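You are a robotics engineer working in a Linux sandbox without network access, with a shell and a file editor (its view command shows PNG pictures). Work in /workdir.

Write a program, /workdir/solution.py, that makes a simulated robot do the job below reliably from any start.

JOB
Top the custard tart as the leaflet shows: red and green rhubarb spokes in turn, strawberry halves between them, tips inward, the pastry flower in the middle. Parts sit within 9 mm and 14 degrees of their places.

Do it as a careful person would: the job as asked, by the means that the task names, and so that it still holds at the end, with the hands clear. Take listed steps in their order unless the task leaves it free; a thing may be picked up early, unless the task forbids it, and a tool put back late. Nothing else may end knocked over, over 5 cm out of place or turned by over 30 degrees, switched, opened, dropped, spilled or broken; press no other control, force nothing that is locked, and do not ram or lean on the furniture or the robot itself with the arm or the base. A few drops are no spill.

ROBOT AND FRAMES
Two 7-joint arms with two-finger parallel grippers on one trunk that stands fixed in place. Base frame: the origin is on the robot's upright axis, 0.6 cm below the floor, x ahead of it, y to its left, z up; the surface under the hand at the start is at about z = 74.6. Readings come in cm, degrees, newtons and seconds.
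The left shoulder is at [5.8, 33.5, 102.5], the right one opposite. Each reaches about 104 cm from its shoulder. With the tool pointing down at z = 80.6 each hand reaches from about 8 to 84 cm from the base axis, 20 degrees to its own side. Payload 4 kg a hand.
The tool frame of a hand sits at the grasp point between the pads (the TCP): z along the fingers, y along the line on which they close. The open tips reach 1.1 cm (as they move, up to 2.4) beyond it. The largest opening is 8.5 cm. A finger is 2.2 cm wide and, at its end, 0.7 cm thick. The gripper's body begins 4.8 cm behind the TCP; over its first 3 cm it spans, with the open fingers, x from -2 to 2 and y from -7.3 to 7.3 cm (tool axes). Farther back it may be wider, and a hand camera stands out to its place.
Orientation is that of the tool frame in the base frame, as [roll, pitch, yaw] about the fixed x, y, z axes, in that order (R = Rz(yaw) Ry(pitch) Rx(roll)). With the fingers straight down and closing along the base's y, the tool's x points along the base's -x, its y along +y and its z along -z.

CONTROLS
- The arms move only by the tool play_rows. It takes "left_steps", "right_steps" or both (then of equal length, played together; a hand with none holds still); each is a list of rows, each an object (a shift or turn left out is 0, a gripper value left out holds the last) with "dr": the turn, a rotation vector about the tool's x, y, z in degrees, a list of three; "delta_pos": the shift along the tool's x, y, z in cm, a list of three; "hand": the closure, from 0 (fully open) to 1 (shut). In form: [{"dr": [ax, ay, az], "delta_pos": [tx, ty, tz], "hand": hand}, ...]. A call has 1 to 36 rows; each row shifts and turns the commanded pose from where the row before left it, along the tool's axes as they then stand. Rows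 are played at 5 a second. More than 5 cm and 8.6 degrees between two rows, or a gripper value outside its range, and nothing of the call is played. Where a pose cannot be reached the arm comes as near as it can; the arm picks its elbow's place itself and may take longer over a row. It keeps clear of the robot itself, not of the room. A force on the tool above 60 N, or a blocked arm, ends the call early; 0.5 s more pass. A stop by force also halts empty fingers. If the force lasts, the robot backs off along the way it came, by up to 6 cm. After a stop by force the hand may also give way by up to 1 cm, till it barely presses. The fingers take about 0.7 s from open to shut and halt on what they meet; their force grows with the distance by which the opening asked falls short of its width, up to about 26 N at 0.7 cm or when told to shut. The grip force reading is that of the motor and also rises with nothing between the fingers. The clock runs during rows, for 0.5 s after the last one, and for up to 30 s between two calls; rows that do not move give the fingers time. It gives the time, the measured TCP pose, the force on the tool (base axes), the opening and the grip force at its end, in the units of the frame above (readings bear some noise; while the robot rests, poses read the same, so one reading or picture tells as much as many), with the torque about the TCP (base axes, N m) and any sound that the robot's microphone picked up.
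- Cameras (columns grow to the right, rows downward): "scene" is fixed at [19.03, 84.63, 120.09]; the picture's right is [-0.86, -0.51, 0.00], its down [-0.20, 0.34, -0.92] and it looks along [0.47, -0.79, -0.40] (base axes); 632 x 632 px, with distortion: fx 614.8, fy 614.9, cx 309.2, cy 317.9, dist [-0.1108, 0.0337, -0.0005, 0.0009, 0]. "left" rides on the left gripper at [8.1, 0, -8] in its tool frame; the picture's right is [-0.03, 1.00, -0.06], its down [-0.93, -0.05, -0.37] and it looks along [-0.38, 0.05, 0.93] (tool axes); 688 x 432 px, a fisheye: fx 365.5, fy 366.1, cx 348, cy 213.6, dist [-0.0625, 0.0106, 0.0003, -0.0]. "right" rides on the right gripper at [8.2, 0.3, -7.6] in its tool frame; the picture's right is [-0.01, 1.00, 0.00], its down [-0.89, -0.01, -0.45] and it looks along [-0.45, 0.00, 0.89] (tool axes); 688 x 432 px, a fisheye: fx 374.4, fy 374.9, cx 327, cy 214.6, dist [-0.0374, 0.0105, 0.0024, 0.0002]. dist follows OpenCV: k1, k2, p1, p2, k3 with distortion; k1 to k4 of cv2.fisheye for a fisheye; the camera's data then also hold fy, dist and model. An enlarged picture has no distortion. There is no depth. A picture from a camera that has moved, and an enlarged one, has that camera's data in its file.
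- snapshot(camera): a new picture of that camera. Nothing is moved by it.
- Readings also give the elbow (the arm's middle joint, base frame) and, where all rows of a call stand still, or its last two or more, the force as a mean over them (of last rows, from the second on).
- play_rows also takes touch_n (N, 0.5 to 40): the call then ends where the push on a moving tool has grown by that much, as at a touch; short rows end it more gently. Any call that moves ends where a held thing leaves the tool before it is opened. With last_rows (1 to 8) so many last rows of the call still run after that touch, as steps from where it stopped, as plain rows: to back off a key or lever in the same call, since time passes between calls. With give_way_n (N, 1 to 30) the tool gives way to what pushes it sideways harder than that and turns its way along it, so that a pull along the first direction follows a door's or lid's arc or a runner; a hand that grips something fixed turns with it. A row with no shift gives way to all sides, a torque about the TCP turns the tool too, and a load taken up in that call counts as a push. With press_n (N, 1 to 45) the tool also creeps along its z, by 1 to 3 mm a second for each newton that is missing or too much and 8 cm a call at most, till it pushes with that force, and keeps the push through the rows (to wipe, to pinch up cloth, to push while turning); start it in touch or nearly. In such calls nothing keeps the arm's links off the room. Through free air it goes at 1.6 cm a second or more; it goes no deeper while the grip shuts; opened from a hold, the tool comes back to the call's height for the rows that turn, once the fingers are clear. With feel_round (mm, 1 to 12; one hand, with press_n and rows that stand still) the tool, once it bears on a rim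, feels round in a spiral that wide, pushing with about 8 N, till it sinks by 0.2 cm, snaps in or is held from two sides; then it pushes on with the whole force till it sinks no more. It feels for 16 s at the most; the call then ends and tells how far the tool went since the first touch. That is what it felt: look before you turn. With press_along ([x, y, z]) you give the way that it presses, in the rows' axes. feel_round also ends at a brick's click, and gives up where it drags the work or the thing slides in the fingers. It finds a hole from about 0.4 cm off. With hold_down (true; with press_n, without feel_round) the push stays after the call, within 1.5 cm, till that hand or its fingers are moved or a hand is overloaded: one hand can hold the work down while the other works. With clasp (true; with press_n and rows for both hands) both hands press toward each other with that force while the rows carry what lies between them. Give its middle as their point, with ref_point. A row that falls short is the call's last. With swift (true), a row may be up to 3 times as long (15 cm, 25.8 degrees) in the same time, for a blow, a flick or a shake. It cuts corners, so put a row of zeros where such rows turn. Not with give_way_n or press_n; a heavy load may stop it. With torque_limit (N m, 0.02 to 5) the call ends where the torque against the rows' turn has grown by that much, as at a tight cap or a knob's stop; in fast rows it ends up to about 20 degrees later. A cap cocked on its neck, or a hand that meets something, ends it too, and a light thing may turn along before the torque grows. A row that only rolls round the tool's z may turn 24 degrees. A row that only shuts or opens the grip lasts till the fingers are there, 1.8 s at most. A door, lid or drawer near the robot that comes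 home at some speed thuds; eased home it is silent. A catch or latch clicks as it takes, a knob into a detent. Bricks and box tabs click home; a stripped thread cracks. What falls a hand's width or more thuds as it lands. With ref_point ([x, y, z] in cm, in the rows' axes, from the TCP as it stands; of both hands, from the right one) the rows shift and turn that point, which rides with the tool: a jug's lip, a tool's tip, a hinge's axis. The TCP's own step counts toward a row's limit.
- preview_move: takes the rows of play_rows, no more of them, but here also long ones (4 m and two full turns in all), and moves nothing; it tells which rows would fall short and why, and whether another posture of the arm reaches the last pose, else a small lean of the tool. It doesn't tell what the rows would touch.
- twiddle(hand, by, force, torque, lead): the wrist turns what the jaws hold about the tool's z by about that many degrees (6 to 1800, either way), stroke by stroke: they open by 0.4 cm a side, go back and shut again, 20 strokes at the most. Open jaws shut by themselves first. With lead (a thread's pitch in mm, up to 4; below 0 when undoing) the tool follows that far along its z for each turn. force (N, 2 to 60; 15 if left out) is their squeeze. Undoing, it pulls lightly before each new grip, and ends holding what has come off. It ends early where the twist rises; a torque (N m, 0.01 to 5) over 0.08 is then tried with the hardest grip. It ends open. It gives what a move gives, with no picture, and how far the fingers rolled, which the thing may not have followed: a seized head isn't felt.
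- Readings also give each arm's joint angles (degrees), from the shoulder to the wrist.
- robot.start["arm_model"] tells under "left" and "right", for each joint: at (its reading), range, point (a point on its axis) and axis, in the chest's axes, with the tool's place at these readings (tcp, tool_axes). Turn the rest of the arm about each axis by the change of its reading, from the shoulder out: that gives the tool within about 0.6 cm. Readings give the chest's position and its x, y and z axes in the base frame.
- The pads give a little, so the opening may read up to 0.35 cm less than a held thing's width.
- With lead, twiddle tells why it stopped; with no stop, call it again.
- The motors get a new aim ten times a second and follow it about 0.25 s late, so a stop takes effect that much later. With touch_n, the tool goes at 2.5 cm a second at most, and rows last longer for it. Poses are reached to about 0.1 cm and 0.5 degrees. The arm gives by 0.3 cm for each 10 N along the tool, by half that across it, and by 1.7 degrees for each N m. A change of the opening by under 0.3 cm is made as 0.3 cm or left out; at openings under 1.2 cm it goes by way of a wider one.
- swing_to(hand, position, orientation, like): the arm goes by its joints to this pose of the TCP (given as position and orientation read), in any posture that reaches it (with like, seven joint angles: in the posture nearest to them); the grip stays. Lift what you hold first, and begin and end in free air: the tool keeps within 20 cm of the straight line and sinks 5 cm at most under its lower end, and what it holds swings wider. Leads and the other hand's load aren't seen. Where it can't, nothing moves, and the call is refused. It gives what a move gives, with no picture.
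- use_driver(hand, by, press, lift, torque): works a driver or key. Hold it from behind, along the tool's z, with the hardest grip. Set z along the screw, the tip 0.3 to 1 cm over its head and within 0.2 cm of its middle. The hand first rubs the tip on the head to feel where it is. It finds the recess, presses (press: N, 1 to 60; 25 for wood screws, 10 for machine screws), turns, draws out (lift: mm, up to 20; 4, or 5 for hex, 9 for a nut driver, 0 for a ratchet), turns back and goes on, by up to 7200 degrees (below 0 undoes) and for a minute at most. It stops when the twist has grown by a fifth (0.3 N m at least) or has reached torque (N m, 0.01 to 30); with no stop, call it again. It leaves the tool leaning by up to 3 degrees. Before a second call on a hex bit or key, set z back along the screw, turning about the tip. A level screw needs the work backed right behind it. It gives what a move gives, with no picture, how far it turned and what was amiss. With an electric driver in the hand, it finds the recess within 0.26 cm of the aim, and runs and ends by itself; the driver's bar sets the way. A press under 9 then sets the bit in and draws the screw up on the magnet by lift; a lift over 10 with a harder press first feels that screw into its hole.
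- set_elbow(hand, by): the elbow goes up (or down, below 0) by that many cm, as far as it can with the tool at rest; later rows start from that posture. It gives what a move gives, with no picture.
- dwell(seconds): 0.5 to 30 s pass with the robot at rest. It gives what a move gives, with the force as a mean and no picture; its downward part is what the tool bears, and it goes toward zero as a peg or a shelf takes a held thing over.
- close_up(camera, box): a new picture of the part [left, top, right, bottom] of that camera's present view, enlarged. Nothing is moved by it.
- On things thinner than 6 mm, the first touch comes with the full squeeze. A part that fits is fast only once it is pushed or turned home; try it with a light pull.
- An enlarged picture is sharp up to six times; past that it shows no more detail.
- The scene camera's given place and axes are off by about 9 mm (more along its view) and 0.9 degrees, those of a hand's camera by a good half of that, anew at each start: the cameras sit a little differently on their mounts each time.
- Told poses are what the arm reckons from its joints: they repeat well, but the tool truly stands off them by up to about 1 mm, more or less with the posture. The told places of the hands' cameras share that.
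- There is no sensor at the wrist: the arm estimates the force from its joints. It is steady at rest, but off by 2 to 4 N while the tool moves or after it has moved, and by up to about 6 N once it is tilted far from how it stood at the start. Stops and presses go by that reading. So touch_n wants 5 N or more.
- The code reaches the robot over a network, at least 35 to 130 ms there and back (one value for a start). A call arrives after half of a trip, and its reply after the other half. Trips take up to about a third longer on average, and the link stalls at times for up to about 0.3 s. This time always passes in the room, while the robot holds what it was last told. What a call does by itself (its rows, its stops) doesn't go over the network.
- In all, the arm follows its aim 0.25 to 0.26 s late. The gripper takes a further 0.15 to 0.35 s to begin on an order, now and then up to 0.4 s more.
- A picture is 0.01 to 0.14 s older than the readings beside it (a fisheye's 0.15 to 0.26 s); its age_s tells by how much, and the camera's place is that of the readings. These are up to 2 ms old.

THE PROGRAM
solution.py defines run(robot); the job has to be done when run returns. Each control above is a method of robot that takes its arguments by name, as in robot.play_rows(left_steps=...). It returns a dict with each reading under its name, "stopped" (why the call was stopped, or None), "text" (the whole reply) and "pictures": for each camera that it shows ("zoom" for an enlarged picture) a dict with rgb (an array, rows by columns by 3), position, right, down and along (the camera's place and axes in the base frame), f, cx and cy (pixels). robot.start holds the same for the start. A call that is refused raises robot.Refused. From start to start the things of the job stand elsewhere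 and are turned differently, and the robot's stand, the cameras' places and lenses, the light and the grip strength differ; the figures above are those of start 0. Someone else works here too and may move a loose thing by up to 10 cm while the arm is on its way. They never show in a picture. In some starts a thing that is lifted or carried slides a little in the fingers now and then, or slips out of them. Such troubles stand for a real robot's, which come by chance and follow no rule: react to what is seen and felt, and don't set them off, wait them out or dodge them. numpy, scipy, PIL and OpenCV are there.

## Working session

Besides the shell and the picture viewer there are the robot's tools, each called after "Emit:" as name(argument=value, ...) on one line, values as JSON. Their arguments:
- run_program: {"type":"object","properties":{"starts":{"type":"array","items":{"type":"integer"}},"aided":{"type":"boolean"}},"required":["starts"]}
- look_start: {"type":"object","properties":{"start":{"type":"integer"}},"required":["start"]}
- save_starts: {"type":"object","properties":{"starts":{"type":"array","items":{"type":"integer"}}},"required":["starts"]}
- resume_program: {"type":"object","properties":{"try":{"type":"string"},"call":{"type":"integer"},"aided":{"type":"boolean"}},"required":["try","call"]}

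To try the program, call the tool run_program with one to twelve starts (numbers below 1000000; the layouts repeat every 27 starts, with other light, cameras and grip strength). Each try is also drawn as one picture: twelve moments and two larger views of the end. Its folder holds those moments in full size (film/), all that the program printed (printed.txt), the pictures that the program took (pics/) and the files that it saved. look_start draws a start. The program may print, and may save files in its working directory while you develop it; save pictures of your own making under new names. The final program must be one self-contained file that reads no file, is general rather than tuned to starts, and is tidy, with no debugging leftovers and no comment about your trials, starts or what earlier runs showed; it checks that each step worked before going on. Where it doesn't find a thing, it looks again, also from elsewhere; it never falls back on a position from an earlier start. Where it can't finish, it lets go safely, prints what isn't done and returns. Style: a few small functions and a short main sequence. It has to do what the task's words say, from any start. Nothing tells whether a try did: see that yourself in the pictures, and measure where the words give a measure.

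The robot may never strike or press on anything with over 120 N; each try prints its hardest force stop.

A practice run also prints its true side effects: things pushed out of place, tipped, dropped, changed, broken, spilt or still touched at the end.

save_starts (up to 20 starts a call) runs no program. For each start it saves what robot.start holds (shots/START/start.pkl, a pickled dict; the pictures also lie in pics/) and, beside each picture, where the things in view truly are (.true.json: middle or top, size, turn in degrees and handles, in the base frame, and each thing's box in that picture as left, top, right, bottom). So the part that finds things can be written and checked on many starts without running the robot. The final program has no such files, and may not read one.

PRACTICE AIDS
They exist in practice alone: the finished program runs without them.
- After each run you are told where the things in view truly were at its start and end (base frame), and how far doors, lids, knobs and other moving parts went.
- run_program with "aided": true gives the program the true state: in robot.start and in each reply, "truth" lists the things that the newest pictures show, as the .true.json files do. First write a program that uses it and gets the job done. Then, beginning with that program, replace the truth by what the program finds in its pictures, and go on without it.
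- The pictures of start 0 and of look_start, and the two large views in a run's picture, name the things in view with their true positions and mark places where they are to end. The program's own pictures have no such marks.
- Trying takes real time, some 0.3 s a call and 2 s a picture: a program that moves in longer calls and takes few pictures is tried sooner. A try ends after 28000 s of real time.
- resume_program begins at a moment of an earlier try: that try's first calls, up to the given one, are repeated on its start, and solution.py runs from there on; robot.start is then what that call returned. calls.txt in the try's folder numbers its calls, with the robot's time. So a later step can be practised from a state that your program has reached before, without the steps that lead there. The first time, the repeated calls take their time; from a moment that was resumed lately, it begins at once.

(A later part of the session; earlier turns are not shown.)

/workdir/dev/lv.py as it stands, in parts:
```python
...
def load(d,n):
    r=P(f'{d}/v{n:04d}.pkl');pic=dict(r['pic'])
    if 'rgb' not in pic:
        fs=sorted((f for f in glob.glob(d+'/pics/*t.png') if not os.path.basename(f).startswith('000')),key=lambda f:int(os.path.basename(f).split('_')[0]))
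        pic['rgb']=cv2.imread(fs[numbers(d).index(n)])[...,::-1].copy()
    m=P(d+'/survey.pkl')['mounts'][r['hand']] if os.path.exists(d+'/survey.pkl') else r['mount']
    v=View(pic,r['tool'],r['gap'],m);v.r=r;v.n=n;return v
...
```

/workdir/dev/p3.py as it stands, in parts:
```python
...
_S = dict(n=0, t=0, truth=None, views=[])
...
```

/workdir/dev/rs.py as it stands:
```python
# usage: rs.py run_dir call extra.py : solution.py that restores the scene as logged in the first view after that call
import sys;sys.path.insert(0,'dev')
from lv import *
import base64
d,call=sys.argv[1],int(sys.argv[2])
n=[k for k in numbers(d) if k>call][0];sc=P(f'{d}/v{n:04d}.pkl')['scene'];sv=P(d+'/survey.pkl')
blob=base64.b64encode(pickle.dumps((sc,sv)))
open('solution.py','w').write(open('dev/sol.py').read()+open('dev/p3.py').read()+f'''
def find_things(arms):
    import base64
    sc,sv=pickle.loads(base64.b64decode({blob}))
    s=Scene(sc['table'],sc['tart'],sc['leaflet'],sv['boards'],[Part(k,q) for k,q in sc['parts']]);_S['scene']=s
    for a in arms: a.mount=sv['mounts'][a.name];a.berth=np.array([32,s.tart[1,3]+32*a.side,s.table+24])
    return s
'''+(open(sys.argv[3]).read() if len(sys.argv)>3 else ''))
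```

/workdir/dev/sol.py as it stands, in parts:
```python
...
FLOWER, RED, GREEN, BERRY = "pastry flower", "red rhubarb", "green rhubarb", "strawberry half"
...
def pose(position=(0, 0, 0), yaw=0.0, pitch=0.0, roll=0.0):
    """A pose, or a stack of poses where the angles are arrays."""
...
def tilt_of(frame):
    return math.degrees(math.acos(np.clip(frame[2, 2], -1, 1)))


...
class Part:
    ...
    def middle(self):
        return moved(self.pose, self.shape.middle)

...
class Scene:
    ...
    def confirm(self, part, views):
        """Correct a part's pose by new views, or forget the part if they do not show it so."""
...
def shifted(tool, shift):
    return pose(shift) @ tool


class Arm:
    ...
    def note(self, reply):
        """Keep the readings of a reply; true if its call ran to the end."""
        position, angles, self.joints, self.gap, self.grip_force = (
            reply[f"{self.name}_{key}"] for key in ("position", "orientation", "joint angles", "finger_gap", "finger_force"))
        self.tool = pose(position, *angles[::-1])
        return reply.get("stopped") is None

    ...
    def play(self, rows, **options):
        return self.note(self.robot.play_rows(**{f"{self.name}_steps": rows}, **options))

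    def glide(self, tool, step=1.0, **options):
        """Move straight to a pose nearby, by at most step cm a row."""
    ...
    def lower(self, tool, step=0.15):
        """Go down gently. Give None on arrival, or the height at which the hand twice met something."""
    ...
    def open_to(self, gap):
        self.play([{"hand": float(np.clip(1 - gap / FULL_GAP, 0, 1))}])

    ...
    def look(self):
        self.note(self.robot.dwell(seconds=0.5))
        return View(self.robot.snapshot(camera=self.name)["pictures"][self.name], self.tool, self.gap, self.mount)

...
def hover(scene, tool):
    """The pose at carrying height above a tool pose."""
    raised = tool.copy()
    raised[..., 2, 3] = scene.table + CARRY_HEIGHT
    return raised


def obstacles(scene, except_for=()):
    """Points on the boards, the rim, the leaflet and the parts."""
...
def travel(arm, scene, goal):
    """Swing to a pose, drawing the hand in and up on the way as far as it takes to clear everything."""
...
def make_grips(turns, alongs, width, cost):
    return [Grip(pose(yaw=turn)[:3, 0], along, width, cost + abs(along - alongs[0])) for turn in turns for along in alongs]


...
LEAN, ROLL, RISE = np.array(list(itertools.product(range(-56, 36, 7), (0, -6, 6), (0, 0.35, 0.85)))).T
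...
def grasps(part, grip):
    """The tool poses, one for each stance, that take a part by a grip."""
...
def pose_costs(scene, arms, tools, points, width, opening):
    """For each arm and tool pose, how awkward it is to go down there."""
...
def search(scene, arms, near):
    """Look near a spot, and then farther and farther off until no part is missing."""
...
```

```bash
cd /workdir; for d in runs/01[0-6]_*; do echo "== $d"; awk '/^def top_tart\(scene,arms\)/{f=1} f' $d/solution.py | grep -i "hand\|to(arm\|open_to\|rep\|mode" | cut -c1-230 | head -8; head -c 900 $d/printed.txt; done
```

```text
== runs/010_start22
start 671.5 gap 3.6 F 0.1 [0.8, 1.0, 3.2] [56.21, -14.12, 78.48] 
  o3.25 672.8 gap 3.29 F 0.1 [0.9, 1.0, 3.2] [56.21, -14.12, 78.49] 
c2.80 674.4 gap 2.8 F 0.1 [0.9, 0.9, 3.2] [56.21, -14.12, 78.49] 
  o3.17 675.6 gap 3.18 F 0.0 [0.9, 1.0, 3.2] [56.21, -14.12, 78.49] 
c2.72 677.2 gap 2.69 F 0.1 [0.8, 1.0, 3.2] [56.21, -14.12, 78.49] 
  o3.09 678.8 gap 3.08 F 0.0 [0.8, 0.9, 3.2] [56.21, -14.12, 78.49] 
c2.64 680.2 gap 2.69 F 0.2 [0.8, 0.9, 3.3] [56.21, -14.12, 78.49] 
  o3.01 682.0 gap 3.01 F 0.1 [0.7, 0.8, 3.3] [56.21, -14.12, 78.49] 
c2.56 683.3 gap 2.59 F 0.6 [0.9, 0.8, 3.5] [56.21, -14.12, 78.51] 
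  o2.93 684.6 gap 2.87 F 0.1 [0.8, 0.7, 3.0] [56.21, -14.12, 78.51] 
c2.48 686.0 gap 2.55 F 0.8 [0.7, 0.7, 2.9] [56.21, -14.12, 78.51] 
time_s: 686.0
left_position: [31.99, 40.58, 98.86]
left_orientation: [180.0, -0.2, 16.3]
left_contact_force: [0.3, 1.1, -1.3]
left_mean force: [0.3, 1.13, == runs/011_start22
{'text': 'every row is in reach'}
Traceback (most recent call last):
  File "solution.py", line 8, in run
    for k in range(11): o.append(f(robot.snapshot(camera='right'),t0))
                                 ~^^^^^^^^^^^^^^^^^^^^^^^^^^^^^^^^^^^
  File "solution.py", line 4, in f
    def f(r,t0): return '%.1f:%.2f/%.1f%s'%(r['time_s']-t0,r['right_finger_gap'],r['right_finger_force'],'!' if r['stopped'] else '')
                                            ~^^^^^^^^^^
KeyError: 'time_s'
== runs/012_start22
B 2.56 1.2:2.59/0.0 2.2:2.59/0.0 3.3:2.59/0.3 4.4:2.59/0.1 5.4:2.59/0.1 6.5:2.59/0.5
B 2.52 1.2:2.55/1.2 2.2:2.55/0.8 3.3:2.55/1.8 4.3:2.55/1.6 5.4:2.55/1.7 6.5:2.55/1.2
B 2.48 1.1:2.55/0.8 2.2:2.55/0.2 3.3:2.55/0.5 4.3:2.55/0.4 5.4:2.55/1.2 6.5:2.55/0.2
B 2.44 1.4:2.42/21.3 2.5:2.48/0.1 3.5:2.45/0.1 4.6:2.45/0.0 5.7:2.45/0.2 6.7:2.45/0.0
B 2.42 1.2:2.45/0.0 2.3:2.45/0.1 3.3:2.45/0.0 4.4:2.45/0.0 5.4:2.45/0.0 6.5:2.45/0.1
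B 2.4 1.4:2.45/0.0 2.4:2.45/0.0 3.5:2.45/0.1 4.6:2.45/0.1 5.6:2.45/0.1 6.7:2.45/0.0
B 2.38 1.3:2.45/0.0 2.4:2.45/0.1 3.5:2.45/0.1 4.5:2.45/0.2 5.6:2.45/0.1 6.7:2.45/0.1
B 2.36 1.2:2.31/0.0 2.3:2.31/0.0 3.4:2.31/0.1 4.4:2.31/0.0 5.5:2.31/0.0 6.5:2.31/0.1
B 2.32 1.2:2.31/0.1 2.3:2.31/0.0 3.3:2.31/0.1 4.4:2.31/0.0 5.5:2.31/0.0 6.5:2.31/0.1
B 2.28 1.2:2.24/0.3 2.2:2.24/0.2 3.3:2.24/0.7 4.4:2.24/0.4 5.4:2.24/0.3 6.5:2.24/0.3
A 2.56 1.2:2.55/0.0 2.2:2.55/0.1 3.3:2.55/0.1 4.3:== runs/013_start24
        travel(arm,scene,hover(scene,tool));arm.open_to(w+.8)
            arm.play([{'hand':1-gap/8.5}]);o.append('%d/%.1f'%(round(100*(arm.gap-gap)),arm.grip_force));arm.play([{'hand':1-(w+.8)/8.5}])
s 21.0 0.11 15/6.4 18/4.9 18/3.8 15/7.0 15/5.6 22/6.4 22/6.7 19/7.9 22/5.8 8/6.3 11/3.0 11/3.1 8/3.6 4/2.0 4/0.1 4/0.1
s 0.0 -0.01 -4/0.1 -4/0.0 -4/0.1 -4/0.1 -4/0.0 3/0.1 3/0.1 3/0.0 3/0.0 -1/0.1 -1/0.0 -1/0.0 -1/0.1 1/0.1 1/0.0 1/0.1
s -21.0 -0.08 15/5.9 18/4.8 15/5.7 18/4.2 15/7.1 19/9.5 22/6.1 22/6.9 22/7.1 -4/24.8 -4/0.1 -4/0.0 -4/0.1 1/0.0 1/0.0 1/0.0
s 7.0 -0.03 18/7.9 18/5.5 18/6.7 18/8.5 18/5.9 22/9.5 25/8.0 25/8.0 25/7.3 11/5.6 17/4.3 17/3.7 -4/1.0 -2/0.0 -2/0.0 -2/0.0
s 28.0 0.02 6/11.6 -25/27.0 -4/0.2 -4/0.0 -4/0.1 3/0.1 3/0.0 3/0.1 3/0.0 -1/0.0 -1/0.1 -1/0.0 -1/0.1 1/0.0 1/0.0 1/0.0
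s -7.0 0.05 15/4.8 15/4.8 18/5.9 15/14.6 15/5.0 22/6.7 22/7.6 19/8.3 19/9.0 11/3.8 8/2.8 8/2.4 5/0.0 -2/0.0 -2/0.1 -2/0.1
s 14.0 0.01 18/4.9 18/7.2 18/8.4 18/8.4 18/8.1 22/9.1 25/7.9 25/7.8 25/7.0 11/5.0 17/4.4 17/3.5 17/3.9 13/1.1 1/0.2 1/0.0
p 0.0 0.01 5/2.6 5/2.6 2/3.1 5/2.6 3/3.3 12/1.5 3/2.4== runs/014_start3
    def to(arm,g): return arm.play([{'hand':1-g/8.5}])
        g=rng.uniform(2.9,3.5) if k%2 else rng.uniform(2.2,2.6);to(arm,g);D.append((g,arm.gap,arm.grip_force))
        for rep in range(3):
            arm.open_to(w+.8);m=part.middle;y=yaw_of(part.pose)
            o.append('(%.1f,%.0f)'%(apart(m+[.5*(rep>0),0,0],part.middle),wrap(yaw_of(part.pose)-y)))
                to(arm,gap+.45);ok=to(arm,gap);g1=arm.gap;F=force(arm,3)
                if rep==2 and F>.2 or F>.35: o.append('%.2f>%.2f/%.1f'%(gap,g1,F))
                if F>.35 and rep<2: break
s 21.0 (0.1,-1) 2.65>2.68/0.5 carry 0.4 | LOST
s 0.0 (0.0,1) 2.70>2.68/0.6 carry 0.7 | (0.1,-1) 2.70>2.72/0.5 carry 0.6 | (0.1,1) 2.75>2.72/0.5 2.65>2.68/1.0 2.60>2.64/1.9 2.55>2.60/2.4 2.50>2.60/2.7 2.45>2.32/8.5 EVENT2.45
s -21.0 (0.1,1) 2.60>2.60/0.4 carry 0.2 | (0.1,-0) 2.60>2.64/0.8 carry 0.3 | (0.1,1) 2.55>2.56/0.8 2.50>2.52/1.9 2.45>2.52/2.2 2.40>2.48/2.6 2.35>2.48/2.8 2.30>2.44/4.8 2.25>2.44/5.6 EVENT2.25
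s 7.0 (0.0,0) 2.55>2.56/1.2 carry 0.1 | (0.2,1) 2.65>2.68/0.6 carry 0.5 | LOST
s 28.0 (0.1,-1) 2.65>2.68/0.6 carry 0.5 | (0.1,2) 2.60>2.64/1.1 carry 1.1 | (0.2,-2) 2.65>2.68/1.2 2.60>2.64/1.7 2.55>2.60/2.4 2.50>2.60/2.7 2.45>2.60/2.8 2.40>2.56/4.9 2.35>2.52/5.7 EVENT2.35
s -7.0 (0.0,-1) 2.70>2.72/0.8 carry 0.5 | LOST
s 14.0 (0.0,-1) 2.60>2.64/0.8 carry 0.1 | (0.5,1) 2.65>2.64/0.5 carry 0.1 | (0.5,-2) 2.75>2.72/0.2 2.70>2.72/0.3 2.65>2.68/0.9 2.60>2.68/0.6 2.55>2.64/1.4 2.50>2.60== runs/015_start3
    def to(arm,g): return arm.play([{'hand':1-g/8.5}])
        travel(arm,scene,hover(scene,tool));arm.open_to(w+.8)
        for rep in range(20):
            to(arm,w-.05);to(arm,w+.4)
            ok=to(arm,gap);o.append('%d/%.0f%s'%(round(100*(arm.gap-gap)),arm.grip_force,'' if ok else '!'));bad=arm.grip_force>18 or arm.grip_force<1;to(arm,w+.8)
s [ 77. -16.] 21.0 18/4 18/8 18/4 14/3 14/4 18/4 -22/21
s [ 62. -30.] 0.0 26/6 26/6 22/6 22/6 22/6 22/6 22/6 22/6 22/6 22/6 22/7 22/6 22/6 22/6 22/6 22/5 22/6 22/6 22/6 22/6
s [ 59. -27.] -21.0 18/4 18/4 -42/14 2/0
s [ 57. -18.] 7.0 26/6 26/6 22/5 18/6 18/4 18/5 22/4 22/6 26/7 22/6 22/7 22/6 18/6 26/5 22/5 22/7 22/6 22/6 22/6 22/6
s [ 64. -25.] 28.0 26/6 26/6 26/6 26/6 22/6 26/7 22/6 26/5 26/6 26/6 18/5 22/4 26/6 18/5 26/5 26/5 22/5 26/5 18/5 22/4
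s [ 78. -22.] -7.0 22/6 22/6 22/7 22/6 22/6 22/6 22/5 26/5 22/5 22/6 22/6 22/7 22/6 22/6 22/6 22/6 22/6 22/6 22/7 22/6
s [ 56. -33.] 14.0 18/5 22/4 22/6 22/6 10/10 6/18 2/0
p [ 77. -28.] 0.0 18/3 18/3 14/4 18/4 18/4 14/4 14/5 18/4 14/5 14/4 18/3 22/3 14/4 18/4 18/4 14/5 18/4 18/4 14/4 14/4
The tart is topped.
== runs/016_start3
    def to(arm,g): return arm.play([{'hand':1-g/8.5}])
        travel(arm,scene,hover(scene,tool));arm.open_to(w+.8)
            for rep in range(7):
                ok=to(arm,gap);G.append(arm.gap);F.append(arm.grip_force);bad=arm.grip_force>13 or arm.grip_force<1;to(arm,w+.8)
21.0 tip+1 floor -0.14 | 2.54 454f!
0.0 tip-1 floor -0.11 | 2.56 5546456 | 2.56 6456556 | 2.52 6666666 | 2.38 6480!
-21.0 tip-1 floor -0.12 | 2.56 341!
7.0 tip-1 floor -0.12 | 2.56 5545354 | 2.56 5846444 | 2.52 4475467 | 2.48 6664654 | 2.40 4745644 | 2.28 3443332
28.0 tip-1 floor -0.12 | 2.52 644440!
-7.0 tip-1 floor -0.15 | 2.56 6440!
14.0 tip-1 floor -0.12 | 2.56 4454645 | 2.52 4c33333 | 2.48 4434434 | 2.32 4341521!
The tart is topped.
```

```bash
cd /workdir; for s in 52 38 44 47 34; do echo == $s $(grep -o 'table [0-9.]*' runs/019_start$s/log.txt) $(python -c "
import json
T=json.load(open('runs/019_start$s/end.json'));T=T if isinstance(T,list) else T.get('things') or list(T.values())[0]
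print(T[0]['foot_top_z'])"); grep -A3 'MOVE.* str' runs/019_start$s/log.txt | grep -v '^--' | head -24 | sed 's/.*MOVE \(.\).*part.*\] \(y[-0-9]*\) t0 pick.*\] \(y[-0-9]* t[0-9]*\) drop.*/\1 \2 \3/;s/.*vs-true//;s/.*err//;s/\(#[0-9]*\).*squeeze.*F [0-9.]*/\1/;s/gap.*//' | paste - - - - | cut -c1-170; done
```

```text
== 52 table 74.77000000000001 [74.8, 77.5]
r y-33 y147 t7	 [-0.02 -0.06  0.01] y-1 T0	 [ 0.09 -0.02  0.01] 	[658s #340 2.65>2.69/0.7 2.32>2.48/7.8
r y-16 y164 t7	 [-9.41 -1.41  0.01] y-38 T0	 [ 0.05 -0.01 -0.04] 	[745s #379 2.70>2.69/1.0 2.37>2.48/14.5
l y153 y-27 t7	 [-0.12  0.04  0.01] y0 T0	 [ 0.02 -0.09  0.  ] 	[796s #408 2.55>2.60/0.7 2.22>1.85/22.2
r y21 y-159 t7	 [-0.04  0.01  0.01] y1 T0	 [ 0.06 -0.01 -0.03] 	[841s #433 2.65>2.69/0.5 2.32>1.99/21.3
r y146 y-34 t7	 [-0.05 -0.06  0.01] y1 T0	 [-0.02  0.05  0.01] 	[879s #458 2.60>2.65/1.6 2.27>1.99/26.9
r y15 y15 t7	 [-0.03 -0.08  0.01] y3 T0	 [-0.02 -0.   -0.02] 	[915s #483 2.60>2.60/0.8 2.27>2.35/3.2
== 38 table 73.11 [73.2, 75.9]
r y42 y42 t7	 [-0.1  -0.06 -0.05] y1 T0	 [ 0.09 -0.   -0.04] 	[652s #328 2.70>2.69/0.6 2.37>2.17/29.5
r y-139 y-139 t7	 [-0.02  0.1  -0.05] y3 T0	 [0.02 0.01 0.  ] 	[721s #373 2.65>2.62/1.5
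r y-35 y-35 t7	 [-0.18 -0.03 -0.05] y3 T0	 [ 0.05 -0.04 -0.04] 	[760s #397 2.60>2.62/1.6 2.27>2.48/6.3
r y-119 y-119 t7	 [-0.04  0.02 -0.05] y1 T0	 [-0.04  0.06  0.04] 	[852s #438] NOTE play_rows stopped in row 1 (right hand): the held thing left the tool
r y161 y161 t7	 [-0.02  0.04 -0.05] y3 T0	 [-0.09 -0.01 -0.03] 	[940s #477 2.65>2.62/1.3 2.32>2.24/31.4
r y-28 y-28 t7	 [-0.17 -0.02 -0.05] y4 T0	 [0.06 0.01 0.03] 	[1008s #522 2.65>2.69/0.9
== 44 table 74.23 [74.3, 77.0]
r y55 y55 t7	 [-3.26 -5.9  -0.03] y-19 T0	 [ 0.03 -0.01  0.01] 	[695s #345 2.60>2.64/0.9 2.27>2.48/9.4
r y17 y17 t7	 [-0.02  0.05 -0.03] y4 T0	 [ 0.03 -0.07  0.04] 	[788s #388 2.65>2.68/0.3 2.60>2.59/1.0 2.27>2.40/11.7
r y109 y109 t7	 [-0.01  0.03 -0.03] y3 T0	 [-0.03 -0.06 -0.04] 	[895s #450 2.65>2.68/1.2 2.10>2.11/1.6 1.77>1.99/10.6
r y77 y77 t0	 [ 0.03  0.14 -0.03] y1 T0	 [-0.01 -0.    0.03] 	[992s #493 2.65>2.68/1.2 2.32>2.48/5.7
r y46 y46 t7	 [ 0.05  0.07 -0.03] y1 T0	 [ 0.02  0.01 -0.05] 	[1065s #530 2.65>2.68/1.4 2.32>2.35/21.9
r y-131 y-131 t7	 [-0.    0.1  -0.03] y2 T0	 [-0.03  0.01  0.06] 	[1135s #576 2.65>2.64/0.4 2.55>2.59/0.3 2.10>2.16/1.2 1.77>2.04/11.5
== 47 table 74.24000000000001 [74.2, 76.9]
r y59 y-121 t0	 [ 0.01 -0.13 -0.02] y-2 T0	 [-0.06 -0.02 -0.07] 	[654s #324 2.70>2.69/0.3 2.65>2.73/0.5 2.32>2.57/8.1
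r y110 y110 t7	 [ 0.07 -0.06 -0.02] y3 T0	 [ 0.02 -0.01  0.03] 	[749s #369 2.65>2.65/0.3 2.55>2.61/1.7 2.22>2.46/9.0
r y38 y38 t7	 [-0.01 -0.17 -0.02] y2 T0	 [-0.1  -0.04  0.05] 	[828s #410 2.60>2.61/0.6 2.27>2.50/9.0
r y-49 y-49 t7	 [ 0.24 -9.66 -0.02] y70 T0	 [ 0.01 -0.02  0.09] 	[923s #457 2.50>2.57/1.5 2.17>2.46/9.7
r y-34 y-34 t7	 [-0.09 -0.18 -0.02] y3 T0	 [0.03 0.   0.02] 	[1000s #500 2.55>2.61/1.1 2.22>2.46/9.2
r y-117 y-117 t7	 [ 0.01 -0.   -0.02] y1 T0	 [ 0.02 -0.03  0.  ] 	[1087s #543 2.60>2.65/0.6 2.27>2.50/8.2
== 34 table 74.60000000000001 [74.6, 77.3]
r y-9 y-9 t0	 [-0.06 -0.1  -0.06] y2 T0	 [ 0.06 -0.01  0.02] 	[612s #328 2.65>2.67/0.8 2.32>2.56/6.6
r y51 y-129 t0	 [ 0.05  0.05 -0.06] y-0 T0	 [-0.08  0.   -0.05] 	[704s #367 2.65>2.67/1.3 2.32>2.56/7.3
r y-139 y41 t0	 [-0.02 -0.03 -0.06] y2 T0	 [ 0.02 -0.03  0.07] 	[786s #404 2.70>2.72/0.4 2.37>2.60/4.9
r y-50 y130 t0	 [ 0.07 -0.05 -0.06] y1 T0	 [0.12 0.06 0.06] 	[870s #444 2.65>2.67/0.9 2.32>2.56/6.1
r y-162 y18 t0	 [ 0.02 -0.01 -0.06] y-0 T0	 [ 0.07 -0.05  0.03] 	[937s #481 2.70>2.72/0.3 2.65>2.67/1.1 2.32>2.56/6.1
r y-24 y156 t0	 [ 0.05 -0.06 -0.06] y1 T0	 [ 0.03 -0.01 -0.05] 	[999s #516 2.75>2.72/0.5 2.42>2.60/4.5
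```

```bash
cd /workdir; export OMP_NUM_THREADS=1; grep -m1 'MOVE' runs/019_start52/log.txt | cut -c1-40;  grep -m1 'MOVE' runs/019_start38/log.txt | cut -c1-40; grep -m1 'MOVE' runs/019_start44/log.txt | cut -c1-40; cat > dev/x0.py <<'E'
def to(arm,g): return arm.play([{'hand':1-g/8.5}])
def rd(arm,n):
    F=[arm.grip_force]
    for _ in range(n-1): arm.note(arm.robot.dwell(seconds=.5));F.append(arm.grip_force)
    return F
def hx(F,k=1): return ''.join('%x'%min(round(f*k),15) for f in F)
def goto(scene,arms,part,lean,dz,along=-.5,turns=(90,270),w=2.8):
    arm=arms[1];e=part.pose;C=[]
    for g in make_grips(turns,(along,),w,0):
        t=grasps(part,g)[(LEAN==lean)&(ROLL==0)&(RISE==0)];C.append((pose_costs(scene,[arm],t,obstacles(scene,[part]),w,.8)[0,0],t[0]))
    c,tool=min(C,key=lambda c:c[0])
    if c>100: return None
    travel(arm,scene,hover(scene,tool));arm.open_to(w+.8)
    if not scene.confirm(part,[arm.look()]): return None
    tool=shifted(part.pose@np.linalg.inv(e)@tool,[0,0,dz]);arm.glide(shifted(tool,[0,0,2]));arm.lower(tool);return tool
def trials(scene,arms,conds):
    B=sorted([p for p in scene.parts if p.kind==BERRY and tilt_of(p.pose)<5],key=lambda p:p.middle[0])
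    for part in B:
        for c in conds:
            tool=goto(scene,arms,part,**c)
            if tool is not None:
                conds.remove(c);conds.append(c);yield c,tool;to(arms[1],c.get('w',2.8)+.8);arms[1].glide(hover(scene,arms[1].tool));break
            if part not in scene.parts: break
E
cat > dev/x1.py <<'E'
def top_tart(scene,arms):
    arm=arms[1];rng=np.random.default_rng(0)
    for c,tool in trials(scene,arms,[dict(lean=0,dz=0),dict(lean=0,dz=.2),dict(lean=7,dz=.2),dict(lean=7,dz=0)]):
        o=[];first=2.8
        for rep in range(6):
            arm.glide(tool@pose([0,rng.uniform(-.1,.1),0]))
            for gap in first-.05*np.arange(12):
                to(arm,gap+.45);to(arm,gap)
                if arm.grip_force>.35: break
            first=gap+.05;A=rd(arm,4);g0=arm.gap
            to(arm,gap-.33);g1=arm.gap;F=rd(arm,5);bad=max(F)>13 or min(F)<1
            o.append('%.2f:%s>%.2f:%s'%(g0,hx(A,5),g1,hx(F)));to(arm,3.6)
            if bad: break
        print(*c.values(),*o)
E
cat dev/x0.py dev/x1.py > dev/xx.py; python dev/rs.py runs/019_start52 61 dev/xx.py; sed -n 58,66p runs/019_start52/calls.txt
```

```text
[140s #62] MOVE right pas c0.0 w4.6 part
[147s #63] MOVE right pas c0.0 w4.6 part
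[147s #63] MOVE right pas c0.1 w4.6 part
58 133.8 s dwell
59 133.9 s snapshot
60 139.3 s swing_to
61 140.4 s dwell
62 140.4 s snapshot
63 178.0 s swing_to
64 179.4 s play_rows
65 180.5 s dwell
66 180.5 s snapshot
```

Emit:
resume_program(try="019_start52", call=61, aided=true)

```text
start 52: the program ran to its end; ended at 140 s after 1 calls; force stops 0; side effects: none; picture: runs/020_start52/film.png
truly, at the start (base frame, cm): custard tart middle [65.0, 0.3, 76.1], turned -104.0 degrees; red rhubarb stick middle [56.6, 24.3, 76.3], turned 86.0 degrees; green rhubarb stick middle [53.2, 27.0, 76.3], turned 82.0 degrees; red rhubarb stick middle [61.6, 29.0, 76.3], turned 16.0 degrees; green rhubarb stick middle [54.6, 19.4, 76.3], turned -20.0 degrees; red rhubarb stick middle [68.5, 24.4, 76.3], turned 149.0 degrees; green rhubarb stick middle [62.8, 17.1, 76.3], turned -124.0 degrees; red rhubarb stick middle [76.6, 29.3, 76.3], turned -167.0 degrees; green rhubarb stick middle [71.2, 16.4, 76.3], turned 129.0 degrees; strawberry half middle [61.0, -17.0, 76.3], turned 152.0 degrees; strawberry half middle [54.2, -19.9, 75.5], turned 30.0 degrees; strawberry half middle [82.5, -20.2, 76.3], turned 83.0 degrees; strawberry half middle [69.6, -22.3, 76.3], turned -33.0 degrees; strawberry half middle [63.5, -21.2, 76.3], turned 144.0 degrees; strawberry half middle [65.5, -30.5, 76.3], turned 19.0 degrees; strawberry half middle [77.1, -21.1, 76.3], turned 14.0 degrees
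truly, at the end (base frame, cm): custard tart middle [65.0, 0.3, 76.1], turned -104.0 degrees; red rhubarb stick middle [56.6, 24.3, 76.3], turned 86.0 degrees; green rhubarb stick middle [53.2, 27.0, 76.3], turned 82.0 degrees; red rhubarb stick middle [61.6, 29.0, 76.3], turned 16.0 degrees; green rhubarb stick middle [54.6, 19.4, 76.3], turned -20.0 degrees; red rhubarb stick middle [68.5, 24.4, 76.3], turned 149.0 degrees; green rhubarb stick middle [62.8, 17.1, 76.3], turned -124.0 degrees; red rhubarb stick middle [76.6, 29.3, 76.3], turned -167.0 degrees; green rhubarb stick middle [71.2, 16.4, 76.3], turned 129.0 degrees; strawberry half middle [61.0, -17.0, 76.3], turned 152.0 degrees; strawberry half middle [54.2, -19.9, 75.5], turned 30.0 degrees; strawberry half middle [82.5, -20.2, 76.3], turned 83.0 degrees; strawberry half middle [69.6, -22.3, 76.3], turned -33.0 degrees; strawberry half middle [63.5, -21.2, 76.3], turned 144.0 degrees; strawberry half middle [65.5, -30.5, 76.3], turned 19.0 degrees; strawberry half middle [77.1, -21.1, 76.3], turned 14.0 degrees
```

```bash
cd /workdir; tail -4 runs/020_start52/log.txt | cut -c1-200; python dev/rs.py runs/019_start52 62 dev/xx.py
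```

```text
    s=Scene(sc['table'],sc['tart'],sc['leaflet'],sv['boards'],[Part(k,q) for k,q in sc['parts']]);_S['scene']=s
            ~~^^^^^^^^^
TypeError: 'NoneType' object is not subscriptable
```

Emit:
resume_program(try="019_start52", call=62, aided=true)

```text
start 52: the program ran to its end; ended at 636 s after 358 calls; force stops 0; side effects: tart berry0 broken; tart berry1 broken; tart berry3 broken; tart berry4 broken; tart berry6 broken; tart berry7 broken; picture: runs/021_start52/film.png
truly, at the start (base frame, cm): custard tart middle [65.0, 0.3, 76.1], turned -104.0 degrees; red rhubarb stick middle [56.6, 24.3, 76.3], turned 86.0 degrees; green rhubarb stick middle [53.2, 27.0, 76.3], turned 82.0 degrees; red rhubarb stick middle [61.6, 29.0, 76.3], turned 16.0 degrees; green rhubarb stick middle [54.6, 19.4, 76.3], turned -20.0 degrees; red rhubarb stick middle [68.5, 24.4, 76.3], turned 149.0 degrees; green rhubarb stick middle [62.8, 17.1, 76.3], turned -124.0 degrees; red rhubarb stick middle [76.6, 29.3, 76.3], turned -167.0 degrees; green rhubarb stick middle [71.2, 16.4, 76.3], turned 129.0 degrees; strawberry half middle [61.0, -17.0, 76.3], turned 152.0 degrees; strawberry half middle [54.2, -19.9, 75.5], turned 30.0 degrees; strawberry half middle [82.5, -20.2, 76.3], turned 83.0 degrees; strawberry half middle [69.6, -22.3, 76.3], turned -33.0 degrees; strawberry half middle [63.5, -21.2, 76.3], turned 144.0 degrees; strawberry half middle [65.5, -30.5, 76.3], turned 19.0 degrees; strawberry half middle [77.1, -21.1, 76.3], turned 14.0 degrees
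truly, at the end (base frame, cm): custard tart middle [65.0, 0.3, 76.1], turned -104.0 degrees; red rhubarb stick middle [56.6, 24.3, 76.3], turned 86.0 degrees; green rhubarb stick middle [53.2, 27.0, 76.3], turned 82.0 degrees; red rhubarb stick middle [61.6, 29.0, 76.3], turned 16.0 degrees; green rhubarb stick middle [54.6, 19.4, 76.3], turned -20.0 degrees; red rhubarb stick middle [68.5, 24.4, 76.3], turned 149.0 degrees; green rhubarb stick middle [62.8, 17.1, 76.3], turned -124.0 degrees; red rhubarb stick middle [76.6, 29.3, 76.3], turned -167.0 degrees; green rhubarb stick middle [71.2, 16.4, 76.3], turned 129.0 degrees; strawberry half middle [60.8, -17.0, 76.3], turned 153.0 degrees; strawberry half middle [54.3, -19.9, 75.5], turned 30.0 degrees; strawberry half middle [82.5, -20.2, 76.3], turned 83.0 degrees; strawberry half middle [69.7, -22.3, 76.3], turned -39.0 degrees; strawberry half middle [63.5, -21.0, 76.3], turned 144.0 degrees; strawberry half middle [65.7, -30.3, 76.3], turned 19.0 degrees; strawberry half middle [77.3, -21.2, 76.3], turned 13.0 degrees
0 0 2.69:6867>2.48:55445 2.56:4623>2.39:98998 2.56:4464>2.21:f0000
0 0.2 2.69:4244>2.52:56666 2.52:886a>2.25:f0000
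7 0.2 2.65:2012>2.25:44444 2.69:4482>2.16:00000
7 0 2.65:98aa>2.44:56656 2.65:8446>2.08:00000
0 0 2.73:3424>2.56:88998 2.73:5163>2.52:78888 2.69:3024>2.52:45655 2.65:4687>2.48:77766 2.56:8538>2.44:6baba 2.56:2525>2.44:89899
0 0.2 2.60:6666>2.35:c7778 2.52:4443>2.44:00000
0 0 2.69:2234>2.39:00000
The tart is topped.
```

```bash
cd /workdir; ls runs/014_start3 | grep -v '^v0'; python - <<'E'
import pickle,glob,numpy as np
for f in glob.glob('/workdir/runs/014_start3/*'):
    if f.endswith(('.npy',)): D=np.load(f)
    elif f.endswith('.pkl') and '/v0' not in f and 'survey' not in f: D=np.array(pickle.load(open(f,'rb')))
C=D[0::2];C=C[C[:,0].argsort()]
print(' '.join('%.3f>%.2f'%(a,b) for a,b,_ in C))
C=D[1::2];C=C[C[:,0].argsort()]
print(' '.join('%.3f>%.2f'%(a,b) for a,b,_ in C))
print(' '.join('%.2f/%.2f'%(a,b) for a,b in zip(np.diff(D[:,0])[:30],np.diff(D[:,1]))))
E
cat runs/014_start3/printed.txt | tail -4
```

```text
calls.txt
film
film.png
free.pkl
log.txt
pics
printed.txt
solution.py
2.211>2.24 2.216>2.24 2.234>2.24 2.236>2.24 2.254>2.24 2.280>2.24 2.291>2.36 2.292>2.36 2.319>2.36 2.320>2.36 2.334>2.36 2.346>2.36 2.357>2.36 2.362>2.36 2.380>2.36 2.394>2.44 2.410>2.44 2.417>2.44 2.429>2.44 2.438>2.44 2.443>2.44 2.446>2.44 2.455>2.44 2.468>2.44 2.474>2.44 2.475>2.44 2.492>2.44 2.515>2.56 2.525>2.56 2.526>2.56 2.543>2.56 2.545>2.56 2.551>2.56 2.574>2.56 2.599>2.64
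2.902>2.96 2.910>2.96 2.920>2.96 2.931>2.96 2.935>2.96 2.963>2.96 2.975>2.96 2.990>3.04 3.005>3.04 3.019>3.04 3.044>3.04 3.062>3.04 3.086>3.04 3.093>3.16 3.103>3.16 3.115>3.16 3.130>3.16 3.133>3.16 3.154>3.16 3.225>3.24 3.248>3.24 3.274>3.24 3.288>3.36 3.290>3.36 3.303>3.36 3.333>3.36 3.338>3.36 3.378>3.36 3.400>3.44 3.434>3.44 3.434>3.44 3.448>3.44 3.461>3.44 3.465>3.44 3.489>3.44
0.61/0.60 -0.85/-0.80 0.69/0.72 -0.38/-0.40 0.92/0.88 -1.00/-1.00 0.90/0.92 -0.92/-0.92 1.04/1.00 -0.93/-0.88 0.38/0.40 -0.36/-0.40 0.38/0.40 -0.43/-0.52 0.51/0.60 -0.46/-0.48 0.68/0.68 -0.90/-0.88 0.83/0.80 -0.94/-0.92 0.76/0.72 -0.51/-0.52 0.82/0.92 -0.84/-0.92 0.68/0.72 -0.53/-0.52 0.89/0.80 -1.01/-1.00 0.82/0.92 -0.81/-0.92
s -7.0 (0.0,-1) 2.70>2.72/0.8 carry 0.5 | LOST
s 14.0 (0.0,-1) 2.60>2.64/0.8 carry 0.1 | (0.5,1) 2.65>2.64/0.5 carry 0.1 | (0.5,-2) 2.75>2.72/0.2 2.70>2.72/0.3 2.65>2.68/0.9 2.60>2.68/0.6 2.55>2.64/1.4 2.50>2.60/1.3 EVENT2.50
p 0.0 (0.1,1) 4.50>4.52/0.8 carry 0.4 | (0.1,-0) 4.60>4.64/0.7 carry 0.3 | (0.1,0) 4.60>4.64/0.3 4.55>4.56/0.4 4.50>4.36/7.2 EVENT4.50
The tart is topped.
```

```bash
cd /workdir; python - <<'E'
import re,glob
for d in sorted(glob.glob('runs/009_*')):
    L=open(d+'/log.txt').read().split('\n');o=[]
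    for i,l in enumerate(L):
        m=re.search(r'squeeze True (2.8|4.6) gap ([\d.]+) F ([\d.]+)',l)
        if m and float(m[2])>2.45 and 'left the tool' not in L[i-1]:
            mv=[x for x in L[:i] if 'MOVE' in x or 'RELAY' in x][-1];t=re.findall(r' t(\d+)',mv)[1]
            n=next(x for x in L[i+1:] if 'lower' in x or 'FAILED' in x or 'left the tool' in x)
            o.append(('p' if m[1]=='4.6' else '')+f"t{t}:{m[3]}>"+(n.split()[-1] if 'lower' in n else 'X'))
    print(d[-2:],*o)
E
python dev/t13.py 009 | cut -c1-400 | head -20
```

```text
10 pt7:2.2>1.7 t7:2.1>1.6 t7:1.7>X t7:2.0>X t7:2.3>X t21:2.2>2.2 t21:1.4>1.9 t0:1.5>1.0 t28:2.0>2.3 t28:1.4>0.9
t2 t7:1.7>2.1 t21:1.9>2.2 t28:1.5>1.6 t0:2.0>2.3 t21:2.4>2.0 t9:2.7>2.4 t14:1.4>1.7
22 pt0:1.4>0.8 t21:2.1>2.2 t21:2.1>1.6 t21:1.5>1.7 t21:1.7>1.6 t21:2.0>1.4 t14:1.8>2.0 t6:1.4>1.4
23 pt0:1.9>1.0 t7:1.5>1.8 t7:1.6>3.0 t7:1.6>1.3 t7:2.0>2.3 t21:1.7>1.2 t9:1.7>1.3
24 t7:1.8>2.2 t7:1.7>1.8 t28:2.1>1.2
26 pt0:1.4>0.9 t0:1.4>1.6 t21:2.9>2.2 t21:1.6>1.5 t21:1.9>1.8 t21:2.2>2.1
t3 pt0:1.7>1.6 t7:1.6>1.6 t7:1.5>1.8 t21:1.8>1.8 t21:1.4>0.9 t0:2.3>1.6 t9:3.7>3.6
t4 t7:2.0>1.7 t21:2.5>2.1 t21:1.6>1.8 t14:5.6>6.2 t28:5.4>5.1 t21:3.1>2.3
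start10 p l7 h2.43+0.03 4.2 | r l0 h2.58-0.12 1.48!! | rET l14 h2.07-0.01 5.72 | rT l21 h2.55+0.04 1.72 | rET l14 h1.35+0.03 5.72 | r l0 h2.58+0.01 1.32 | gE l15 h2.69-0.07 5.72 | s l7 h2.65+0.04 2.56 | s l7 h2.65+0.04 2.48 | s l7 h2.65+0.03 2.48 | s l21 h2.77+0.06 2.4 | s l21 h2.77+0.02 2.48 | s l0 h2.53-0.07 2.64 | s l28 h2.77-0.04 2.48 | s l28 h2.77+0.07 2.56
_start2 p l0 h2.32+0.06 4.12!! | gET l15 h2.35-0.03 5.64 | s l7 h2.65+0.00 2.56 | s l21 h2.77+0.06 2.24! | s l21 h2.77+0.01 2.48 | s l28 h2.77+0.07 2.56 | s l22 h2.98+0.08 2.32 | s l0 h2.53+0.01 2.56 | s l21 h2.77-0.08 2.56 | sT l9 h2.87+0.04 2.48
start22 p l0 h2.32+0.06 4.44 | r l0 h2.58+0.05 1.48!! | rET l9 h2.25+0.09 5.56!! | s l21 h2.77+0.05 2.16!! | s l21 h2.77+0.00 2.48 | s l21 h2.77-0.07 2.56 | s l21 h2.77+0.08 2.48 | s l21 h2.77+0.03 2.48 | s l21 h2.77+0.06 2.48 | s l14 h2.73-0.03 2.48 | s l21 h3.12+0.02 2.32! | sT l6 h2.22+0.27 2.64
start23 p l0 h2.32+0.02 4.2 | gT l14 h2.57-0.02 1.64 | s l7 h2.65-0.12 2.56 | s l7 h2.65-0.03 2.48 | s l7 h2.65+0.05 2.56! | s l7 h2.65+0.00 2.56 | s l7 h2.65-0.02 2.48 | s l21 h2.77-0.03 2.48 | s l7 h2.65+0.07 2.48! | sT l9 h2.91+0.02 2.4 | sT l14 h3.13+0.02 2.0 | r l22 h2.98+0.00 1.56
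start24 p l7 h2.43-0.09 3.8!!!!! | r l0 h2.58+0.07 1.0 | r l14 h2.77+0.01 1.64 | g l0 h2.58-0.01 1.56! | s l7 h2.65-0.06 2.56 | s l0 h2.53+0.08 2.16! | s l7 h2.65-0.02 2.56 | s l28 h2.77+0.07 2.56 | s l0 h2.53+0.03 2.0!! | s l28 h2.77-0.07 2.08! | s l15 h3.80-0.05 2.0
start26 p l0 h2.31-0.02 4.36 | rET l15 h2.31-0.05 5.72 | s l7 h2.65+0.02 2.16! | s l0 h2.53-0.05 2.64 | s l21 h2.77+0.06 2.4 | s l21 h2.77-0.01 2.48 | s l21 h2.77+0.06 2.48 | s l21 h2.77+0.00 2.08! | s l21 h2.77+0.03 2.48 | sT l21 h3.37+0.00 2.0 | sT l21 h2.43+0.05 2.0!!
_start3 p l0 h2.32+0.04 4.2 | r l21 h2.81+0.08 1.64 | rT l14 h2.32+0.03 1.72 | s l7 h2.65-0.01 2.56 | s l7 h2.65-0.05 2.56 | s l21 h2.77-0.07 2.16!! | s l21 h2.77+0.06 2.48 | s l21 h2.77-0.04 2.48 | s l21 h2.77+0.04 2.0!! | s l0 h2.53+0.00 2.56 | sT l9 h2.71+0.03 2.4 | sE l14 h3.54-0.07 2.4
_start4 p l0 h2.32+0.08 4.2! | rT l14 h2.30-0.16 1.72 | s l7 h2.65-0.19 2.56 | s l21 h2.77-0.02 2.0! | s l21 h2.77-0.04 2.48 | s l21 h2.77-0.10 2.56 | s l14 h2.73-0.03 2.48 | s l28 h2.77-0.02 2.56 | s l15 h3.30-0.05 2.0! | s l21 h3.62+0.03 2.0
```

```bash
cd /workdir; export OMP_NUM_THREADS=1; cat > dev/x1.py <<'E'
def top_tart(scene,arms):
    arm=arms[1];rng=np.random.default_rng(0);k=0
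    for c,tool in trials(scene,arms,[dict(lean=l,dz=0) for l in (7,7,21,21,0,0,-21,-14)]):
        o=[];k+=1;up=lambda z:shifted(tool,[0,0,z])
        for rep in range(4):
            arm.glide(up(.2*(k%2))@pose([0,rng.uniform(-.1,.1),0]))
            for gap in 2.8-.1*np.arange(7):
                to(arm,gap+.4);to(arm,gap)
                if arm.grip_force>.35: break
            s='%.1f:%s>'%(gap,hx(rd(arm,2),3))
            if k%2:
                for z in range(3): arm.play([{'delta_pos':(arm.tool[2,:3]*-.1).tolist()}]);s+=hx([arm.grip_force],3)
            else:
                to(arm,gap+.4);arm.glide(up(.9));to(arm,gap-.1);s+=hx([arm.grip_force],3);arm.glide(up(0),.1);s+=hx(rd(arm,2),3)
            ok=arm.glide(up(4));s+='^'+hx(rd(arm,2),3);arm.glide(up(4)@pose(yaw=40));arm.glide(up(4));arm.note(arm.robot.dwell(seconds=15));s+=hx(rd(arm,2),3)
            bad=arm.grip_force<.3
            o.append(s)
            if bad: break
            arm.glide(up(.1),.3);to(arm,3.6)
        print(k%2,c['lean'],*o)
E
cat dev/x0.py dev/x1.py > dev/xx.py; python dev/rs.py runs/019_start52 62 dev/xx.py
```

```text
(no output)
```

Emit:
resume_program(try="019_start52", call=62)

```text
start 52: the program ran to its end; ended at 666 s after 250 calls; force stops 0; side effects: none; picture: runs/022_start52/film.png
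truly, at the start (base frame, cm): custard tart middle [65.0, 0.3, 76.1], turned -104.0 degrees; red rhubarb stick middle [56.6, 24.3, 76.3], turned 86.0 degrees; green rhubarb stick middle [53.2, 27.0, 76.3], turned 82.0 degrees; red rhubarb stick middle [61.6, 29.0, 76.3], turned 16.0 degrees; green rhubarb stick middle [54.6, 19.4, 76.3], turned -20.0 degrees; red rhubarb stick middle [68.5, 24.4, 76.3], turned 149.0 degrees; green rhubarb stick middle [62.8, 17.1, 76.3], turned -124.0 degrees; red rhubarb stick middle [76.6, 29.3, 76.3], turned -167.0 degrees; green rhubarb stick middle [71.2, 16.4, 76.3], turned 129.0 degrees; strawberry half middle [61.0, -17.0, 76.3], turned 152.0 degrees; strawberry half middle [54.2, -19.9, 75.5], turned 30.0 degrees; strawberry half middle [82.5, -20.2, 76.3], turned 83.0 degrees; strawberry half middle [69.6, -22.3, 76.3], turned -33.0 degrees; strawberry half middle [63.5, -21.2, 76.3], turned 144.0 degrees; strawberry half middle [65.5, -30.5, 76.3], turned 19.0 degrees; strawberry half middle [77.1, -21.1, 76.3], turned 14.0 degrees
truly, at the end (base frame, cm): custard tart middle [65.0, 0.3, 76.1], turned -104.0 degrees; red rhubarb stick middle [56.6, 24.3, 76.3], turned 86.0 degrees; green rhubarb stick middle [53.2, 27.0, 76.3], turned 82.0 degrees; red rhubarb stick middle [61.6, 29.0, 76.3], turned 16.0 degrees; green rhubarb stick middle [54.6, 19.4, 76.3], turned -20.0 degrees; red rhubarb stick middle [68.5, 24.4, 76.3], turned 149.0 degrees; green rhubarb stick middle [62.8, 17.1, 76.3], turned -124.0 degrees; red rhubarb stick middle [76.6, 29.3, 76.3], turned -167.0 degrees; green rhubarb stick middle [71.2, 16.4, 76.3], turned 129.0 degrees; strawberry half middle [60.8, -16.9, 76.3], turned 150.0 degrees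; strawberry half middle [54.1, -19.9, 75.5], turned 27.0 degrees; strawberry half middle [82.5, -20.2, 76.3], turned 83.0 degrees; strawberry half middle [69.6, -22.4, 76.3], turned -37.0 degrees; strawberry half middle [63.3, -21.2, 76.3], turned 144.0 degrees; strawberry half middle [65.5, -30.4, 76.3], turned 16.0 degrees; strawberry half middle [77.2, -21.1, 76.3], turned 17.0 degrees
1 7 2.5:22>234^0000
0 7 2.6:22>076^0000
1 21 2.5:31>277^0000
0 21 2.6:ff>065^0000
1 0 2.6:23>355^5465 2.6:12>457^0000
0 0 2.6:66>0fa^baab 2.7:21>144^4445 2.6:34>078^1000
1 -21 2.5:20>267^0010
The tart is topped.
```

```bash
cd /workdir; export OMP_NUM_THREADS=1; grep -h 'squeeze.* 1.8 gap' runs/019_start{52,38}/log.txt | sed 's/.*F [0-9.]*//' | tr '\n' '|'; cat > dev/x1.py <<'E'
def top_tart(scene,arms):
    arm=arms[1];rng=np.random.default_rng(0);k=0;H=lambda g:1-g/8.5
    for c,tool in trials(scene,arms,[dict(lean=7,dz=0),dict(lean=0,dz=0)][:1]):
        o=[];mode='abecabec'[k];k+=1;up=lambda z:shifted(tool,[0,0,z])
        for rep in range(8):
            arm.glide(up(.2*(mode=='c'))@pose([0,rng.uniform(-.1,.1),0]));s=''
            if mode in 'ec':
                for gap in 2.8-.1*np.arange(7):
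                    to(arm,gap+.4);to(arm,gap)
                    if arm.grip_force>.35: break
                s='%d:'%round(gap*10)
            t=_S['t']
            if mode=='a': to(arm,2.8);to(arm,3.2);t=_S['t'];to(arm,2.3)
            if mode=='b': to(arm,3.2);t=_S['t'];arm.play([{'hand':H(g)} for g in np.linspace(3.15,2.3,18)])
            if mode=='c': arm.glide(shifted(arm.tool,[0,0,-.25]),.1);s+=hx(rd(arm,3),3)+':';t=_S['t'];to(arm,gap-.31)
            if mode=='e': arm.play([{'hand':H(gap-.31),'dr':[0,0,.3],'delta_pos':[.02,0,0]}]*8)
            t=_S['t']-t;g1=arm.gap;F=rd(arm,3);bad=max(F)>13 or min(F)<1
            o.append(s+'%.2f/%s(%.1f)'%(g1,hx(F),t));to(arm,3.6)
            if bad: break
        print(mode,*o)
E
cat dev/x0.py dev/x1.py > dev/xx.py; python dev/rs.py runs/019_start52 62 dev/xx.py
```

```text
 1.75>1.76/0.5 1.42>1.64/13.7| 1.80>1.81/0.3 1.70>1.76/1.8 1.37>1.64/16.0| 1.70>1.76/1.8 1.37>1.68/16.1| 1.70>1.72/1.3 1.37>1.64/15.6| 1.70>1.72/1.9 1.37>1.68/15.6| 1.70>1.76/1.3 1.37>1.64/15.6| 1.70>1.76/1.9 1.37>1.64/15.2| 1.70>1.72/2.0 1.37>1.64/15.1| 1.70>1.72/2.3 1.37>1.64/15.8| 1.70>1.76/2.0 1.37>1.68/16.0| 1.75>1.76/0.7 1.42>1.68/13.8| 1.75>1.75/0.7 1.42>1.65/13.8| 1.70>1.75/2.2 1.37>1.65/15.2| 1.70>1.71/1.7 1.37>1.65/14.8| 1.70>1.71/1.3 1.37>1.65/14.4| 1.70>1.71/1.6 1.37>1.65/14.7| 1.70>1.71/1.7 1.37>1.65/15.3| 1.70>1.75/1.2 1.37>1.68/15.2| 1.70>1.71/1.0 1.37>1.65/14.8| 1.75>1.75/0.6 1.42>1.65/14.0| 1.70>1.71/1.4 1.37>1.65/14.7|
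```

Emit:
resume_program(try="019_start52", call=62)

```text
start 52: the program ran to its end; ended at 406 s after 162 calls; force stops 0; side effects: tart berry0 broken; tart berry1 broken; tart berry3 broken; tart berry4 broken; tart berry5 broken; tart berry7 broken; picture: runs/023_start52/film.png
truly, at the start (base frame, cm): custard tart middle [65.0, 0.3, 76.1], turned -104.0 degrees; red rhubarb stick middle [56.6, 24.3, 76.3], turned 86.0 degrees; green rhubarb stick middle [53.2, 27.0, 76.3], turned 82.0 degrees; red rhubarb stick middle [61.6, 29.0, 76.3], turned 16.0 degrees; green rhubarb stick middle [54.6, 19.4, 76.3], turned -20.0 degrees; red rhubarb stick middle [68.5, 24.4, 76.3], turned 149.0 degrees; green rhubarb stick middle [62.8, 17.1, 76.3], turned -124.0 degrees; red rhubarb stick middle [76.6, 29.3, 76.3], turned -167.0 degrees; green rhubarb stick middle [71.2, 16.4, 76.3], turned 129.0 degrees; strawberry half middle [61.0, -17.0, 76.3], turned 152.0 degrees; strawberry half middle [54.2, -19.9, 75.5], turned 30.0 degrees; strawberry half middle [82.5, -20.2, 76.3], turned 83.0 degrees; strawberry half middle [69.6, -22.3, 76.3], turned -33.0 degrees; strawberry half middle [63.5, -21.2, 76.3], turned 144.0 degrees; strawberry half middle [65.5, -30.5, 76.3], turned 19.0 degrees; strawberry half middle [77.1, -21.1, 76.3], turned 14.0 degrees
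truly, at the end (base frame, cm): custard tart middle [65.0, 0.3, 76.1], turned -104.0 degrees; red rhubarb stick middle [56.6, 24.3, 76.3], turned 86.0 degrees; green rhubarb stick middle [53.2, 27.0, 76.3], turned 82.0 degrees; red rhubarb stick middle [61.6, 29.0, 76.3], turned 16.0 degrees; green rhubarb stick middle [54.6, 19.4, 76.3], turned -20.0 degrees; red rhubarb stick middle [68.5, 24.4, 76.3], turned 149.0 degrees; green rhubarb stick middle [62.8, 17.1, 76.3], turned -124.0 degrees; red rhubarb stick middle [76.6, 29.3, 76.3], turned -167.0 degrees; green rhubarb stick middle [71.2, 16.4, 76.3], turned 129.0 degrees; strawberry half middle [61.1, -17.1, 76.3], turned 143.0 degrees; strawberry half middle [54.3, -19.8, 75.5], turned 26.0 degrees; strawberry half middle [82.5, -20.2, 76.3], turned 83.0 degrees; strawberry half middle [69.8, -22.6, 76.3], turned -33.0 degrees; strawberry half middle [63.3, -21.0, 76.3], turned 145.0 degrees; strawberry half middle [65.6, -30.5, 76.3], turned 16.0 degrees; strawberry half middle [77.1, -21.2, 76.3], turned 14.0 degrees
a 2.39/222(2.1) 2.39/444(1.2) 2.35/000(2.0)
b 2.31/222(4.1) 2.31/110(4.2)
e 25:2.35/888(2.2) 22:1.85/000(2.2)
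c 25:785:2.21/788(1.2) 28:322:2.52/000(2.5)
a 2.56/001(2.4)
b 2.56/989(5.4) 2.44/000(5.0)
The tart is topped.
```

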